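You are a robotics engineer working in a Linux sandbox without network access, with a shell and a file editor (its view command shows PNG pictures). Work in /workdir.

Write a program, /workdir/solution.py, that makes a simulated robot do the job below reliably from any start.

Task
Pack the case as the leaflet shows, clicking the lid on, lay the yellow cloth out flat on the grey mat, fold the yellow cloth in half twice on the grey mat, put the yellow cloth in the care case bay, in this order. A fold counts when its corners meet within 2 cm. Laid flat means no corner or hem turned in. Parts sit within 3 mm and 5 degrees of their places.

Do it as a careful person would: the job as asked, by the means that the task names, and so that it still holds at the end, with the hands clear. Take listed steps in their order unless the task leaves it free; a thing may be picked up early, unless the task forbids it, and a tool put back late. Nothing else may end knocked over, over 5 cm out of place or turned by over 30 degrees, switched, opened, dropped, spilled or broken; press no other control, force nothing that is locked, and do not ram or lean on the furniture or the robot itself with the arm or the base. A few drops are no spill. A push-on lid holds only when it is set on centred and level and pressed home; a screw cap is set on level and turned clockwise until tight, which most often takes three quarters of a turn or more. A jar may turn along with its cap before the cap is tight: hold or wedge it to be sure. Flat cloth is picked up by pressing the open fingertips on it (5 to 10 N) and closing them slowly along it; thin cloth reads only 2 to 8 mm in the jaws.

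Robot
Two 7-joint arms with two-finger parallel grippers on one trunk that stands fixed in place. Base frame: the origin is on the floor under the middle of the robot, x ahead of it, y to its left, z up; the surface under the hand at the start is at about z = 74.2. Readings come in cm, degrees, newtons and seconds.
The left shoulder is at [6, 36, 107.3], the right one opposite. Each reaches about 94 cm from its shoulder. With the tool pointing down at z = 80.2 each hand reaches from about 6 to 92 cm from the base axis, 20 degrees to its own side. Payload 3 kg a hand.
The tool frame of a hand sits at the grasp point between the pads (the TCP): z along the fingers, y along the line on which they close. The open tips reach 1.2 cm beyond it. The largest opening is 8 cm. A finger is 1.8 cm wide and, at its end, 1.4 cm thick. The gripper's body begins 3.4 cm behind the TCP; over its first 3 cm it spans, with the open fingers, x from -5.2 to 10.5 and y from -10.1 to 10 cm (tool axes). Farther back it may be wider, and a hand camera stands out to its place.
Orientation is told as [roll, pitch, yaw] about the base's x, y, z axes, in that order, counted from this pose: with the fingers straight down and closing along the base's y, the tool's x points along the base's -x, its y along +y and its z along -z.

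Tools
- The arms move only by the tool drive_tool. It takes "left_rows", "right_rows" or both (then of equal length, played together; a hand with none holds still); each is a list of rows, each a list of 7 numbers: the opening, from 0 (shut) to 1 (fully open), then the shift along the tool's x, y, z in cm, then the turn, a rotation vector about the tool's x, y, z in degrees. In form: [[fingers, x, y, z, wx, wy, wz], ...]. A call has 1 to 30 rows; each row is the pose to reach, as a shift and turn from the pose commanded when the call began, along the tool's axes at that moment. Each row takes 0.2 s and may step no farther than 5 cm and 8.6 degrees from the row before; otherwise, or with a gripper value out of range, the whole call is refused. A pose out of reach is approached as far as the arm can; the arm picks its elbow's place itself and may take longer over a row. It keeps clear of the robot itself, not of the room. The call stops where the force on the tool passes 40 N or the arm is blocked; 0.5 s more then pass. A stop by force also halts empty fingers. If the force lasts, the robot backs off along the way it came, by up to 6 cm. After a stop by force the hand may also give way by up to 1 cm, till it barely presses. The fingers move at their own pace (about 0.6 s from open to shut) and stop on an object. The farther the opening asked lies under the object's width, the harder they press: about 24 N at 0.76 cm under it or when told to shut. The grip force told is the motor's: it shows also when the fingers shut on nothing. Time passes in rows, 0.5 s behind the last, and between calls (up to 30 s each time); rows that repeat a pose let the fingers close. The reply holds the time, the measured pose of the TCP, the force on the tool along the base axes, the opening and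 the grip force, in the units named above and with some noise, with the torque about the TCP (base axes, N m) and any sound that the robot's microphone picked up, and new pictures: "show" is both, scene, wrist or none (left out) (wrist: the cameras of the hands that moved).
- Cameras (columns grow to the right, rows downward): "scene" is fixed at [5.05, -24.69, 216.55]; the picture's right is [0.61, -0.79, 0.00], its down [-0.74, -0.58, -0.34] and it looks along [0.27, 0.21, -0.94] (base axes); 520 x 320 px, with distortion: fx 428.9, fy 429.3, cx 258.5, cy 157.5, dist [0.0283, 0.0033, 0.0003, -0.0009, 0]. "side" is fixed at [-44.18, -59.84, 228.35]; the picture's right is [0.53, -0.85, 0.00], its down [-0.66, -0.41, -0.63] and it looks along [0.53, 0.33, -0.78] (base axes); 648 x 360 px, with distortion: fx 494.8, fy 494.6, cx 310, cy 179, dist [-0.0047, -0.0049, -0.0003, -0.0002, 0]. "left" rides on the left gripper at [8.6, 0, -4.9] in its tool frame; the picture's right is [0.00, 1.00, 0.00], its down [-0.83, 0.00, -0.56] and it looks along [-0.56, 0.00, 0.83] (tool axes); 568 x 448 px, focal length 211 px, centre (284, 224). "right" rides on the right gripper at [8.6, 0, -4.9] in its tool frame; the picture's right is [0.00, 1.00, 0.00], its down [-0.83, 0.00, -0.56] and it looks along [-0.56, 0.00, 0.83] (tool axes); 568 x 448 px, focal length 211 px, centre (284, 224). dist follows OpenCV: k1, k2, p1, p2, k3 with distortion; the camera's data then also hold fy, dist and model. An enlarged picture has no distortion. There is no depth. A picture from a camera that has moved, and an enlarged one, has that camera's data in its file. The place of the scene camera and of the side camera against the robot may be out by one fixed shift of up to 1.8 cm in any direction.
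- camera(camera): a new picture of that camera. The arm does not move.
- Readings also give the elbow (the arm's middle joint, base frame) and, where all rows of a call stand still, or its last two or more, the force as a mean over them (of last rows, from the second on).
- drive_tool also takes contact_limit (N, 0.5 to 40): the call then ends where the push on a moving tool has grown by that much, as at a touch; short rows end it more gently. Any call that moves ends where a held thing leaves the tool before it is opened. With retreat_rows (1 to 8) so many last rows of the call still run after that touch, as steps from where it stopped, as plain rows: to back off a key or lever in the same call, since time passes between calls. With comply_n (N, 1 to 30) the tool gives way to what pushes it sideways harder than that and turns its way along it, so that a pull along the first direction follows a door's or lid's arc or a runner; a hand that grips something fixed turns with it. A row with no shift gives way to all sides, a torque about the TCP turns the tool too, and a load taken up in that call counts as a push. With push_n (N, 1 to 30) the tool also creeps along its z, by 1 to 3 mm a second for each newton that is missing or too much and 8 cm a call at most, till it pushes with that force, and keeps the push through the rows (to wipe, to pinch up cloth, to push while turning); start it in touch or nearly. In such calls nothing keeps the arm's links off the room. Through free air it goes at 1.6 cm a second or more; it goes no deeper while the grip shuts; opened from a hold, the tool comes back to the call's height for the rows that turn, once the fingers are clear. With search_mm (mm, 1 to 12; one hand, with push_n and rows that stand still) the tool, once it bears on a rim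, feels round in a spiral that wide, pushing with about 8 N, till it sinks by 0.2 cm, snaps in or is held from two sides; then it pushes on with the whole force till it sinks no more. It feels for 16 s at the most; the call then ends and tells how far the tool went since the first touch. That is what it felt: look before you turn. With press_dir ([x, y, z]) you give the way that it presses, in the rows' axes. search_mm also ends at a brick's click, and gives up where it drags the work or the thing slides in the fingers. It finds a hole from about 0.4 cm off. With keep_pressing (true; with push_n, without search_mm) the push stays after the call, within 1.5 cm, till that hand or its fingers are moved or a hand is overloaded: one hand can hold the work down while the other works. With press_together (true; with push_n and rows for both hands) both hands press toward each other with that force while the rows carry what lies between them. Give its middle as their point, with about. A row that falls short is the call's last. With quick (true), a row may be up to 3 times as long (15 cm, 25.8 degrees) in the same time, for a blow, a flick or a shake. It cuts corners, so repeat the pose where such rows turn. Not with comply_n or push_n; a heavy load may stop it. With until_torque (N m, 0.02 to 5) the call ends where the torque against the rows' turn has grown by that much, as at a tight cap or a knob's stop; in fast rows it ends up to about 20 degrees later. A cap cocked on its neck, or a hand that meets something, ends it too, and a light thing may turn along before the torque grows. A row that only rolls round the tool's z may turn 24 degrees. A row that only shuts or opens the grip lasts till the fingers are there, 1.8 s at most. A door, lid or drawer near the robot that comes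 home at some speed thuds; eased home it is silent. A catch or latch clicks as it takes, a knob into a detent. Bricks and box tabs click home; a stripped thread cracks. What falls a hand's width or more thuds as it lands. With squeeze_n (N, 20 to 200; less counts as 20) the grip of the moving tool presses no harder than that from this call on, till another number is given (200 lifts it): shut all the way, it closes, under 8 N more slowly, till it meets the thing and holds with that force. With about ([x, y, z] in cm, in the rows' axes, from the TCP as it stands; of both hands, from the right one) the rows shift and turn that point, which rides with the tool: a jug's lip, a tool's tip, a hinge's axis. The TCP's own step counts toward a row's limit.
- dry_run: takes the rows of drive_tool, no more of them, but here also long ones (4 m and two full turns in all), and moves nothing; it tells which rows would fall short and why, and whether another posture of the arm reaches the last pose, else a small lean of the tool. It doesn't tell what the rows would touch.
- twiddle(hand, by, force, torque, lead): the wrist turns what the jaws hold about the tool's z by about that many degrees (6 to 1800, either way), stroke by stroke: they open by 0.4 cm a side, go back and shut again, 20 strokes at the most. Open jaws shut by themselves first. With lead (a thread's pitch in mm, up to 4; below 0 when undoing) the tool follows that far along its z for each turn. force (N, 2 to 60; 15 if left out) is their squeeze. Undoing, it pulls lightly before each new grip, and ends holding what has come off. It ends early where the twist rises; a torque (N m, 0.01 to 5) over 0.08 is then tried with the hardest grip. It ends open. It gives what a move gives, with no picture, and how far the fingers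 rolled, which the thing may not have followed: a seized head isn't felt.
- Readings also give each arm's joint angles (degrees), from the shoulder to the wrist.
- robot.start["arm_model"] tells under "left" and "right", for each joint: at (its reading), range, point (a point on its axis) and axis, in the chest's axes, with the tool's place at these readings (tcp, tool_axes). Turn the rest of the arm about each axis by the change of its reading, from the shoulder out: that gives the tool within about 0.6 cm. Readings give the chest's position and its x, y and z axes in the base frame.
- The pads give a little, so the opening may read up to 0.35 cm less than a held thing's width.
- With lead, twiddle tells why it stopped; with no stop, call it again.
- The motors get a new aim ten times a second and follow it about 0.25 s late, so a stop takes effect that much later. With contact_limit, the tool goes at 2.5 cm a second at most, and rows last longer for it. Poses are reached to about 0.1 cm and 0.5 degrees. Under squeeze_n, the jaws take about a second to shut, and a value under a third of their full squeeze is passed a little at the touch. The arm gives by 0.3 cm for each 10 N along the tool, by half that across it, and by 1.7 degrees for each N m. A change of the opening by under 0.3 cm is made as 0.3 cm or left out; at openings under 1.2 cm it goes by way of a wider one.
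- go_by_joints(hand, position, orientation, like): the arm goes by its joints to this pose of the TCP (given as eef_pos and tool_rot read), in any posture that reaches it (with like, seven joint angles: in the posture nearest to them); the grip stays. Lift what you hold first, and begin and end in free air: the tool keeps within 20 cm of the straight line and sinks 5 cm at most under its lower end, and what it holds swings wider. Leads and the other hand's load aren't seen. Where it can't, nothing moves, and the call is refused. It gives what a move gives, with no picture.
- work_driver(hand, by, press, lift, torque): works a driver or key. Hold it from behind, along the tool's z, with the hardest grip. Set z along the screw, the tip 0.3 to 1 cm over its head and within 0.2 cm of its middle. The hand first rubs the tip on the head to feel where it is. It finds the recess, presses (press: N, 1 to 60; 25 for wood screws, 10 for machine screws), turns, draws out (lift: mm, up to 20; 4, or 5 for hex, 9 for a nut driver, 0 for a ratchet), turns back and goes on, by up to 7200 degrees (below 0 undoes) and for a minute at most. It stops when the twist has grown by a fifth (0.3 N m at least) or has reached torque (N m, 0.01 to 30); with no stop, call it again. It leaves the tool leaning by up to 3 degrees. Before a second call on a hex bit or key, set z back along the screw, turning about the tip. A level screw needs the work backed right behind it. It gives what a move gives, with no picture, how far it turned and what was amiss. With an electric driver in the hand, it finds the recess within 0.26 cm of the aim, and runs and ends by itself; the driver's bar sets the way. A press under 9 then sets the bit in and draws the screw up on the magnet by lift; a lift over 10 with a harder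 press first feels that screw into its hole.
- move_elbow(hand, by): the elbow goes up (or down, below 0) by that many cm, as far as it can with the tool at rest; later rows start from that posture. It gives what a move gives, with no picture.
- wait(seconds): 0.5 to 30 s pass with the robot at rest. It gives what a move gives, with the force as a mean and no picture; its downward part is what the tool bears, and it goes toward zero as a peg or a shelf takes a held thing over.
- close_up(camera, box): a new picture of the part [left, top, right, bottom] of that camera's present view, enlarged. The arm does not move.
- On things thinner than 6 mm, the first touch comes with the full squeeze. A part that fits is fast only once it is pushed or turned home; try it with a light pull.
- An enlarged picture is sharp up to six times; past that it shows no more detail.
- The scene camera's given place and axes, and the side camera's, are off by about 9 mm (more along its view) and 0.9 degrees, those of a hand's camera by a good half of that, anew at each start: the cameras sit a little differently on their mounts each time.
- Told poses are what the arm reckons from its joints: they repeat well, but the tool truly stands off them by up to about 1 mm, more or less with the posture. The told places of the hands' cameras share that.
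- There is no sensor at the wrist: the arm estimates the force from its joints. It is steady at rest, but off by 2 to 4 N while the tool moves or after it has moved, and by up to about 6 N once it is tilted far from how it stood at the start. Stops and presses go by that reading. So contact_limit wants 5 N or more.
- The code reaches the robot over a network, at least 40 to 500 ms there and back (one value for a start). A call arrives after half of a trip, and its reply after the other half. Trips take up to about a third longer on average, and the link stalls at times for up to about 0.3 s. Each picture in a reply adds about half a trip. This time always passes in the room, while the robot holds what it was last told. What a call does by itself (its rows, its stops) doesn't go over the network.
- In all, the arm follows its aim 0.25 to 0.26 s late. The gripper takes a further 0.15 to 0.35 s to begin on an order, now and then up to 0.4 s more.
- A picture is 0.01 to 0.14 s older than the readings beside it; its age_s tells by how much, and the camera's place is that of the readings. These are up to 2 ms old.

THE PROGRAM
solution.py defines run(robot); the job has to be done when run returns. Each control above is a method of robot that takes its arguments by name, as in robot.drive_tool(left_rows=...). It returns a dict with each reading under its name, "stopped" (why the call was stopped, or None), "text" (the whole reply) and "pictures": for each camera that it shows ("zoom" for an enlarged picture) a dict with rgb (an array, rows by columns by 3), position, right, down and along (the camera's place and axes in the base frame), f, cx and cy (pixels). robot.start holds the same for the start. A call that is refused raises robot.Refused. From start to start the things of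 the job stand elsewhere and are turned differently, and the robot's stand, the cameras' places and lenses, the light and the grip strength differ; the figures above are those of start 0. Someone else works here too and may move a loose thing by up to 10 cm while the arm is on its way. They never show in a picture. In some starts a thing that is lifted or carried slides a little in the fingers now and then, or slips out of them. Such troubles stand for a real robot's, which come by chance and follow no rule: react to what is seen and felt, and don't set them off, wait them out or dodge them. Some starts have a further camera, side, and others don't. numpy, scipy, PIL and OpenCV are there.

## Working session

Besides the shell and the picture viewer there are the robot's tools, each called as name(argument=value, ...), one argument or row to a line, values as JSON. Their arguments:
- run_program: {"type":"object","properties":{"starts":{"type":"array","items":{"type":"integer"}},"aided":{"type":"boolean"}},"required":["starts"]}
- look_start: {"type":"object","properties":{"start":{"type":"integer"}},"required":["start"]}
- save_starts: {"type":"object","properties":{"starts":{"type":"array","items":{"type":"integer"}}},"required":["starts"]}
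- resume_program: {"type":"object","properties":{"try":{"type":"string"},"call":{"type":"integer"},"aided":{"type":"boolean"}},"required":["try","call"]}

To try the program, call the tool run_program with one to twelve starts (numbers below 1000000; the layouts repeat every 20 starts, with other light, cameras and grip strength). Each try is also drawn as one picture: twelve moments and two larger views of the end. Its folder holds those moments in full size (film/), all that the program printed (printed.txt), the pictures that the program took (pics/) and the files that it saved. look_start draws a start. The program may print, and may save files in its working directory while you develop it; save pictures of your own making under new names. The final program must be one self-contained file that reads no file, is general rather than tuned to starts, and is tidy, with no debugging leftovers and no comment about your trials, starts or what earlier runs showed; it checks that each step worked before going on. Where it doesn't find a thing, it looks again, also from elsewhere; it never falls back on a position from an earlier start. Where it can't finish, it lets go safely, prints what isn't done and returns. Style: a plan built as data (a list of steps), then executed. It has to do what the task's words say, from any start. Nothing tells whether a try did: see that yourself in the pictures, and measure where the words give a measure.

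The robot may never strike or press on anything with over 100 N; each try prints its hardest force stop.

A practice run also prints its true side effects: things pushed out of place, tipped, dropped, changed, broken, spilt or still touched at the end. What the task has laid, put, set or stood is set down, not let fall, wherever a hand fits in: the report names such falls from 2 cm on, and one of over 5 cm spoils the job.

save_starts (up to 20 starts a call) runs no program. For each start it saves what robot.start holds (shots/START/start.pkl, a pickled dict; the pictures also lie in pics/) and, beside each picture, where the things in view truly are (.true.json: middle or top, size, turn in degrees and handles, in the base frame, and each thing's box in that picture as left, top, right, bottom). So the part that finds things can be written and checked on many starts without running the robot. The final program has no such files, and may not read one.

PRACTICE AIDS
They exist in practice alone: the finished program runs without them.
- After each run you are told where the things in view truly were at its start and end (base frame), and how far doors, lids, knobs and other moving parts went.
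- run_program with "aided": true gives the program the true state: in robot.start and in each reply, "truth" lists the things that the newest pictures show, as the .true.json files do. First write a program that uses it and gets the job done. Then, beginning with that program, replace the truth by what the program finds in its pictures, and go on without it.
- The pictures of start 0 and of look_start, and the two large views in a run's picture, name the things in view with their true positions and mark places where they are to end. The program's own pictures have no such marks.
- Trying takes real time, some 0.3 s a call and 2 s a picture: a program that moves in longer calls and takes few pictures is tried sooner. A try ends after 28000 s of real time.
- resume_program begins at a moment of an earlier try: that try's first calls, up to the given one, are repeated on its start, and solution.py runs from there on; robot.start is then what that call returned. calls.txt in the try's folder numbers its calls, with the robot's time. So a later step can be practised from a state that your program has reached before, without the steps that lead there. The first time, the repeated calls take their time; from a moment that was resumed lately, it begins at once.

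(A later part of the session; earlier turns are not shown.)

```bash
cd /workdir; cat src/s45_bench.py dev/devhead.py dev/chead.py
```

```text
# ---------------------------------------------------------------- the job: getting one's bearings

CRUISE = 14.0  # height of the TCP over the table at which an empty hand passes over everything loose


class Bench:
    """What is known about the table, and the moves that all steps share."""

    def __init__(self, robot):
        self.rig = Rig(robot)
        self.table = None
        self.mat = None
        self.case = None
        self.feet = {}     # part -> where its foot stands
        self.lying = {}    # part -> bearing from its top to its foot; `feet` then holds its grasp point
        self.packed = []
        self.holding = set()  # the hands that hold the cloth
        self.heap = np.zeros((0, 2))  # places that the loose cloth covers

    @property
    def mat_top(self):
        return self.table + MAT_THICKNESS

    def floor_at(self, xy, radius=0.0):
        if self.case and (np.abs(self.case.local(xy)) < [CASE_LENGTH / 2, CASE_WIDTH / 2]).all():
            return self.table + (CASE_RACK if self.case.local(xy)[0] > RACK_EDGE else CASE_FLOOR)
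        return self.mat_top if np.abs(self.mat.local(xy)).max() < MAT_SIDE / 2 + radius else self.table

    def case_walls(self):
        """Places, half a cm apart, along the walls of the case and of its bay."""
        along, across = np.arange(-CASE_LENGTH / 2, CASE_LENGTH / 2, 0.5), np.arange(-CASE_WIDTH / 2, CASE_WIDTH / 2, 0.5)
        return np.concatenate([self.case.world(along, side * CASE_WIDTH / 2) for side in (1, -1)]
                              + [self.case.world(a, across) for a in (-CASE_LENGTH / 2, RACK_EDGE, CASE_LENGTH / 2)])

    def seat(self, part):
        """Where the part's foot belongs."""
        if part is LID:
            return self.seat(TIN) + UP * (TIN.height + 0.35 - LID.height)
        return at(self.case.world(HOLE_ROW, HOLES[part][0]), self.table + CASE_FLOOR)

    def hand_for(self, xy):
        return "right" if self.rig.stretch("right", xy) < REACH else "left"

    def rest_pose(self, hand):
        return pose((40, 56 * SIDE[hand]), self.table + 32)

    def fly(self, hand, target, **options):
        """Takes an empty hand to `target`, up and over whatever is on the table."""
        start = self.rig.pose(hand)
        path = [target]
        if np.linalg.norm(start[:2] - target[:2]) > 1.5 or np.abs(start[3:] - target[3:]).max() > 10:
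            level = self.table + CRUISE
            path = [raised(p, level) for p in (start, target) if p[2] < level - 0.3] + path
        stopped = self.rig.go(hand, *path, **options)
        if stopped or self.rig.twisted(hand):
            note("untwist", stopped, self.rig.state[hand + "_joint angles"])
            outward = unit(target[:2] - self.rig.shoulder[hand])
            if (self.rig.shoulder[hand][1] + 48 * outward[1] - self.rig.pose(OTHER[hand])[1]) * SIDE[hand] < 40:
                outward = heading(10 * SIDE[hand])
            neutral = pose(self.rig.shoulder[hand] + 48 * outward, self.table + 30, target[3])
            self.rig.go(hand, raised(self.rig.pose(hand), neutral[2]), neutral)
            self.rig.unwind(hand, neutral)
            stopped = self.rig.go(hand, raised(target, max(target[2], self.table + CRUISE)), target, **options)
        return not stopped

    def park(self, hand):
        rest = self.rest_pose(hand)
        for _ in range(3):
            start = self.rig.pose(hand)
            if np.linalg.norm(start[:3] - rest[:3]) > 2:
                self.rig.go(hand, raised(start, max(start[2], self.table + CRUISE)), rest)

    def give_room(self, hand, xy):
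        """Parks the other hand if it is free and near the place that this one is going to."""
        other = OTHER[hand]
        if other not in self.holding and (self.rig.pose(other)[1] - xy[1]) * SIDE[other] < 55:
            self.park(other)

    def view(self, hand, target, distance, yaw, pitch, radius, straight_down=False):
        """A picture of `target` from the given distance and direction, or from as near to that as the hand reaches."""
        place = self.rig.viewpoint(target, distance, yaw, pitch, straight_down)
        outward = place[:2] + WRIST * np.sin(np.radians(pitch)) * heading(yaw) - self.rig.shoulder[hand]
        length = np.linalg.norm(outward)
        place[:2] += unit(outward) * (np.clip(length, NEAREST + 1, REACH - 2) - length)
        self.give_room(hand, place)
        self.fly(hand, place, rest=1)
        return self.rig.look(hand, target, radius)

    def get_bearings(self, table_guess=74.0):
        """Finds the mat, feels its height, calibrates both hand cameras on it and finds the case."""
        rig = self.rig
        self.table = table_guess
        rig.move({"left": [self.rest_pose("left")], "right": [pose((55, -24), self.table + 34, 0, 25)]}, rest=1)
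        for xy in ((55, -24), (50, -5), (62, -14), (45, -38)):
            rig.go("right", pose(xy, self.table + 34, 0, 25), rest=1)
            survey = rig.look("right")
            self.mat = find_mat(survey, self.mat_top)
            if self.mat:
                break
        else:
            raise Trouble("the grey mat was not found")
        self.feel_mat()
        for hand in reversed(HANDS):
            self.calibrate_camera(hand)
        self.mat = find_mat(survey.remount(rig.mount["right"]), self.mat_top) or self.mat

    def feel_mat(self):
        rig = self.rig
        spot = self.mat.world(-6.0, -4.0)
        self.fly("right", pose(spot, self.mat_top + TIP + 3))
        for _ in range(4):
            rig.lower("right", self.mat_top + TIP - 3, step=0.2, limit=6.0)
            touch = rig.pose("right")
            rig.play({"right": [touch] * 4}, push_n=5)
            if rig.force("right")[2] > 2:
                break
        else:
            raise Trouble("the mat was not felt")
        self.table = rig.pose("right")[2] - TIP - MAT_THICKNESS

    def calibrate_camera(self, hand):
        rig = self.rig
        target = at(self.mat.world(-3.0, 4.0 * SIDE[hand]), self.mat_top)
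        views = [(34, 0, 26), (25, 25, 8), (25, -100, 12), (32, -70, 20), (28, -35, 30), (22, -50, 0)]
        pictures = []
        for distance, yaw, pitch in views:
            pictures.append(self.view(hand, target, distance, yaw * SIDE[hand], pitch, 17))
            if len(pictures) >= 4:
                mount, error = calibrate(pictures, self.mat, self.mat_top)
                if error < 0.05 and np.abs(mount).max() < 3:
                    rig.mount[hand] = mount
                    shown = Grid(target, 12, 1).view(pictures[0], self.mat_top)
                    rig.grey[hand] = np.nanmedian(shown.reshape(-1, 3), 0)
                    return
        raise Trouble(f"the {hand} camera could not be calibrated on the mat")

    def locate_case(self):
        for ahead, left, yaw in ((-3, -24, 0), (0, -34, 20), (-8, -14, -20)):
            target = at(self.mat.world(ahead, left), self.table)
            case = find_case(self.view("right", target, 44, yaw, 22, 40), self.table)
            if case is None:
                continue
            row = at(case.world(HOLE_ROW, 0.0), self.table + CASE_RACK)
            if self.refit_case(self.view("right", row, 26, case.yaw, 22, 12), case, 2.0):
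                return
        raise Trouble("the case was not found")

    def refit_case(self, picture, case, shift, standing=(), focus=0.0):
        """Takes the exact place of the case from its empty holes, if it lies within `shift` of `case`."""
        empty = [part for part in HOLES if part not in self.packed]
        if shift:
            case, _ = find_holes(picture, case, self.table, empty, shift, 4.5 if len(empty) > 1 else 0)
        case = fit_case(picture, case, self.table, empty, standing, focus)
        note("case", case, shift, "err", case and case.origin - where("pine care case")[:2])
        if case:
            self.case = case
            self.feet.update({part: self.seat(part) for part in self.packed})
        return bool(case)

    def follow_case(self):
        """Looks whether the packed case has been shifted, and takes its new place if so."""
        picture = self.view("right", at(self.case.origin, self.table), 43, 0, 18, 30, straight_down=True)
        case = find_case_outline(picture, self.table, self.case.yaw + np.arange(-16, 16.1, 2))
        note("follow case", case, self.case)
        if case and np.linalg.norm(case.origin - self.case.origin) > 1.5:
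            self.case = case
            self.feet.update({part: self.seat(part) for part in self.packed})

    def let_go(self):
        """Sets down whatever the hands still hold, and takes them clear of everything."""
        rig = self.rig
        for hand in HANDS:
            if rig.opening[hand] < rig.width(hand) - 0.1:
                rig.lower(hand, self.floor_at(rig.pose(hand)[:2]) + TIP + 1.0, step=0.5)
                rig.set_opening([hand], rig.width(hand) + 2.0)
        self.holding.clear()
        for hand in HANDS:
            self.park(hand)

import pickle, time
_T0=time.time(); _LOG=open('log.txt','w'); _RIG=[]
np.set_printoptions(precision=2,suppress=True,linewidth=200)
def note(*a):
    t=_RIG[0].state['clock'] if _RIG else 0
    print('%6.1f %4d'%(t,time.time()-_T0),*[round(float(x),2) if isinstance(x,(float,np.floating)) else (repr(x) if isinstance(x,str) and '\n' in x else x) for x in a],file=_LOG,flush=True)
_look=Rig.look; _N=[0]
def _keep(self,hand,*a,**k):
    p=_look(self,hand,*a,**k); _N[0]+=1
    q=Picture.__new__(Picture); q.__dict__.update(p.__dict__); d=dict(q.__dict__); d['rgb']=d['rgb'].astype(np.float16)
    d.update(hand=hand,pose=self.pose(hand),width=self.width(hand),clock=self.state['clock'],truth=self.state.get('truth'))
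    pickle.dump(d,open('look%03d.pkl'%_N[0],'wb')); note('   look',_N[0],hand)
    return p
Rig.look=_keep
_init=Rig.__init__
def _i(self,robot):
    if 'arm_model' not in robot.start: robot.start['arm_model']={h:{'point':[0,np.array([6,36*SIDE[h],0])]} for h in HANDS}
    _init(self,robot); _RIG[:]=[self]
Rig.__init__=_i
def truth(name):
    for t in _RIG[0].state.get('truth') or []:
        if t['name']==name: return t
_SEEN={}
def where(name):
    t=truth(name) or _SEEN.get(name)
    if not t: return np.full(3,np.nan)
    return np.array(t.get('centre') or t.get('top'),float)
def inhand(hand,part):
    r=_RIG[0]; p=r.pose(hand); tool=attitude(*p[3:]); t=truth(part.name)
    if not t: return None
    return 'true',(where(part.name)-p[:3])@tool-[0,0,part.grip-part.height/2],{k:v for k,v in t.items() if k in('tilt',)}
_play=Rig.play
def _p(self,tracks,**o):
    r=_play(self,tracks,**o)
    for t in self.state.get('truth') or []: _SEEN[t['name']]=t
    for l in self.state['text'].split('\n'):
        if l.startswith('heard'): note('   ',l,[k for k in self.state if 'hear' in k or 'sound' in k])
    if r and ('changed by as much' not in r or max(np.linalg.norm(self.force(h)) for h in HANDS)>30): note('    STOP',r[:110],self.state.get(r))
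    return r
Rig.play=_p

_ca=Rig.close_along
def _c(self,*a,**k):
    _ca(self,*a,**k)
    if self.state['stopped']: note('    STOP close',self.state['stopped'][:110])
Rig.close_along=_c
import glob
def restore(robot):
    """dev: a Bench as it was after packing, for resumed runs"""
    bench=Bench(robot); rig=bench.rig
    t=robot.camera(camera='scene')['truth']; T={x['name']:x for x in t}
    key=np.array(T['yellow cloth']['centre'][:2]); m=np.array((T['grey mat'].get('top') or T['grey mat']['centre'])[:2])
    best=None
    for f in glob.glob('/workdir/runs/0*/bench.pkl'):
        d=pickle.load(open(f,'rb')); run=f.split('/')[-2]
        if TRY and run!=TRY: continue
        e=np.linalg.norm(d['mat']['origin']-m)
        if best is None or e<best[0]: best=(e,d,run)
    d=best[1]; bench.table=d['table']; bench.mat=Frame(**d['mat']); bench.case=Frame(**d['case']); rig.mount=d['mount']; rig.grey=d['grey']
    bench.packed=list(PARTS); bench.feet={p:bench.seat(p) for p in PARTS}
    for h in HANDS: rig.opening[h]=0. if rig.state[h+'_grasp_force']>5 else rig.width(h)
    bench.holding={h for h in HANDS if rig.opening[h]==0 and rig.width(h)>.08}
    note('restored',best[2],bench.mat); return bench
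def cloth_truth(tag=None):
    t=truth('yellow cloth') or _SEEN.get('yellow cloth')
    if not t: return np.full((4,3),np.nan)
    if tag: note(tag,np.array(t['own_corners']).tolist(),'open',t['lies_open'],'top',t['top_z'])
    return np.array(t['own_corners'])
_SHOTS=[]
def _flush():
    n=len(_SHOTS); cols=4; S=320; M=np.zeros((-(-n//cols)*S,cols*S,3),np.uint8)
    for k,(im,tag) in enumerate(_SHOTS):
        im=cv2.resize(im,(S,S),interpolation=cv2.INTER_AREA); cv2.putText(im,'%d %s'%(k,tag),(3,14),0,0.5,(0,255,255),1); M[k//cols*S:k//cols*S+S,k%cols*S:k%cols*S+S]=im
    cv2.imwrite('shots.png',M[:,:,::-1])
def show_top(picture,centre,tag,half=21,z=74.3,marks=()):
    g=Grid(centre,half,320/2/half); im=np.ascontiguousarray(np.clip(np.nan_to_num(g.view(picture,z)),0,255).astype(np.uint8)[::-1,::-1])
    def px(xy): return tuple(int(round(v)) for v in (g.size-1-g.cells(xy))[::-1])
    for k,c in enumerate(cloth_truth()):
        if np.isfinite(c).all():
            u=px(picture.on_plane(picture.pixels(c),z)); cv2.circle(im,u,3,(255,0,0),1); cv2.putText(im,str(k),(u[0]+4,u[1]),0,0.4,(255,0,0),1)
    for m in marks: cv2.drawMarker(im,px(m),(0,0,255),cv2.MARKER_CROSS,8,1)
    _SHOTS.append((im,tag)); _flush()
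def snap(tag,target=None,r=20,cam='scene'):
    """dev: enlarged view of a fixed camera"""
    rig=_RIG[0]; robot=rig.robot
    if cam not in _CAM: _CAM[cam]=robot.camera(camera=cam)['pictures'][cam]
    p=_CAM[cam]; target=np.array(target if target is not None else (truth('yellow cloth') or _SEEN['yellow cloth'])['centre'],float)
    d=target-np.array(p['position']); z=d@p['along']; u=np.array([p['cx']+p['f']*(d@p['right'])/z,p['cy']+p['f']*(d@p['down'])/z]); k=r*p['f']/z
    H,W=p['rgb'].shape[:2]; u=np.clip(u,k,np.array([W,H])-k)
    o=robot.close_up(camera=cam,box=[int(u[0]-k),int(u[1]-k),int(u[0]+k),int(u[1]+k)])
    _SHOTS.append((np.ascontiguousarray(o['pictures']['zoom']['rgb']),tag)); _flush()
_CAM={}
def hand_snap(hand,tag,target=None,r=None):
    rig=_RIG[0]
    if target is None: im=rig.robot.camera(camera=hand)['pictures'][hand]['rgb']; im=im[:,60:-60]
    else:
        im=np.clip(np.nan_to_num(_look(rig,hand,target,r).rgb),0,255).astype(np.uint8); w=(im.shape[1]-im.shape[0])//2; im=im[:,w:im.shape[1]-w] if w>0 else im
    _SHOTS.append((np.ascontiguousarray(im),tag)); _flush()
TRY=None
Picture.hide_=Picture.hide
def raw_snap(hand,*a,**k):
    Picture.hide=lambda *a:None
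    try: _hs(hand,*a,**k)
    finally: Picture.hide=Picture.hide_
_hs=hand_snap; hand_snap=raw_snap
def variant():
    import os
    f='/workdir/dev/variant'; k=int(open(f).read()) if os.path.exists(f) else 0
    open(f,'w').write(str(k+1)); return k
def lean_place(dr,h,xy,z,yaw,tilt=None):
    p=dr.place(h,xy,z,yaw)
    return p if tilt is None else tilted(pose(xy,z,yaw),np.array(tilt,float))
def touch2(dr,P,extra=0.):
    rig=dr.rig; T=dr.bench.mat_top; top=T+12
    lift={h:TIP*np.cos(np.radians(np.hypot(*P[h][4:])))+.9*abs(np.sin(np.radians(np.hypot(*P[h][4:]))))*.6 for h in P}
    r=through(rig,{h:raised(rig.pose(h),max(top,rig.pose(h)[2])) for h in P},{h:raised(P[h],top) for h in P},{h:raised(P[h],T+lift[h]+2) for h in P},{h:raised(P[h],T+lift[h]+.45+extra) for h in P},step=4,rest=1)
    rig.play({h:[rig.pose(h)]*5 for h in P},push_n=4); return r,{h:(round(float(rig.pose(h)[2]-T-lift[h]),2),round(rig.force(h)[2])) for h in P}
def pinch2(dr,spots,opening=5.,push=8,rate=1.5,lift=1.0,tag='',shift=None):
    """spots: hand -> (xy, yaw[, tilt]); both at once"""
    bench,rig=dr.bench,dr.rig; T=bench.mat_top
    for h in spots: rig.opening[h]=opening
    P={h:lean_place(dr,h,m[0],T+TIP,*m[1:]) for h,m in spots.items()}
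    r,z=touch2(dr,P)
    if tag:
        for h in P: hand_snap(h,h+' touch',rig.pose(h)[:3]-[0,0,1],4.5)
    O=[*np.linspace(opening,0,2+int(rate*opening)),0,0,0,0]
    for h in P: rig.opening[h]=0
    def row(h,o):
        s=np.zeros(3) if not shift else at(shift[h],0.)@attitude(*rig.pose(h)[3:])*(1-o/opening)
        return [float(o)/8,*s.tolist(),0.,0.,0.]
    rig.state=rig.robot.drive_tool(**{h+'_rows':[row(h,o) for o in O] for h in P},push_n=push); w=[rig.width(h) for h in P]; st=rig.state['stopped']
    rig.play({h:[rig.pose(h)]*2 for h in P})
    rig.move({h:[raised(rig.pose(h),rig.pose(h)[2]+lift)] for h in P},step=1,rest=2)
    note('pinch2',tag,r,z,st,w,'->',[rig.width(h) for h in P]); return all(rig.width(h)>.09 for h in P)
def shifted(dr,base,d,z,keep=False):
    return {h:(np.r_[p[:2]+d,z,p[3:]] if keep else dr.place(h,p[:2]+d,z,p[3])) for h,p in base.items()}
def nudge(dr,h,xy,yaw,d,opening=5.,tilt=None,push=5,tag=''):
    rig=dr.rig; T=dr.bench.mat_top; rig.opening[h]=opening
    r,z=touch2(dr,{h:lean_place(dr,h,xy,T+TIP,yaw,tilt)})
    p=rig.pose(h); r=rig.go(h,np.r_[p[:2]+d,p[2:]],step=.5,rest=1,push_n=push)
    rig.go(h,raised(rig.pose(h),T+6),step=2.,rest=1); note('nudge',z,r); return gaps('nudged '+tag)
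def cloth_note(tag):
    t=truth('yellow cloth') or _SEEN.get('yellow cloth')
    if not t: return
    C=np.array(t['own_corners']); g={'%d%d'%(j,i):round(float(np.linalg.norm(C[i]-C[j])),1) for i in range(4) for j in range(i) if np.linalg.norm(C[i]-C[j])<6}
    note(tag,str((C-[0,0,74.2]).round(1).tolist()).replace(' ',''),t['lies_open'],round(t['top_z']-74.2,1),str(g).replace(' ','').replace("'",''))
def true_corner(xy):
    C=cloth_truth(); d=np.linalg.norm(C[:,:2]-xy,axis=1); return 'true %d %.1f'%(np.argmin(d),d.min()) if np.isfinite(d).all() else ''
def shown(picture,outline):
    ext=np.abs(outline.points-outline.centre).max()
    show_top(picture,outline.centre,'%d'%_RIG[0].state['clock'],11 if ext<10 else 21 if ext<19 else 26,marks=[t.xy for t in outline.tips()])
def dims(outline,tag):
    c=outline.corners(); P=list(zip(c,c[1:]+c[:1]))
    note(tag,'size',outline.size(),'area',outline.area,'sides',np.array([np.linalg.norm(a.xy-b.xy) for a,b in P]),'flaw',np.array([t.flaw for t in c]),'bend',np.array([outline.bend(a,b) for a,b in P]),np.array([t.xy for t in c]).round(1).tolist()); cloth_note(tag)
```

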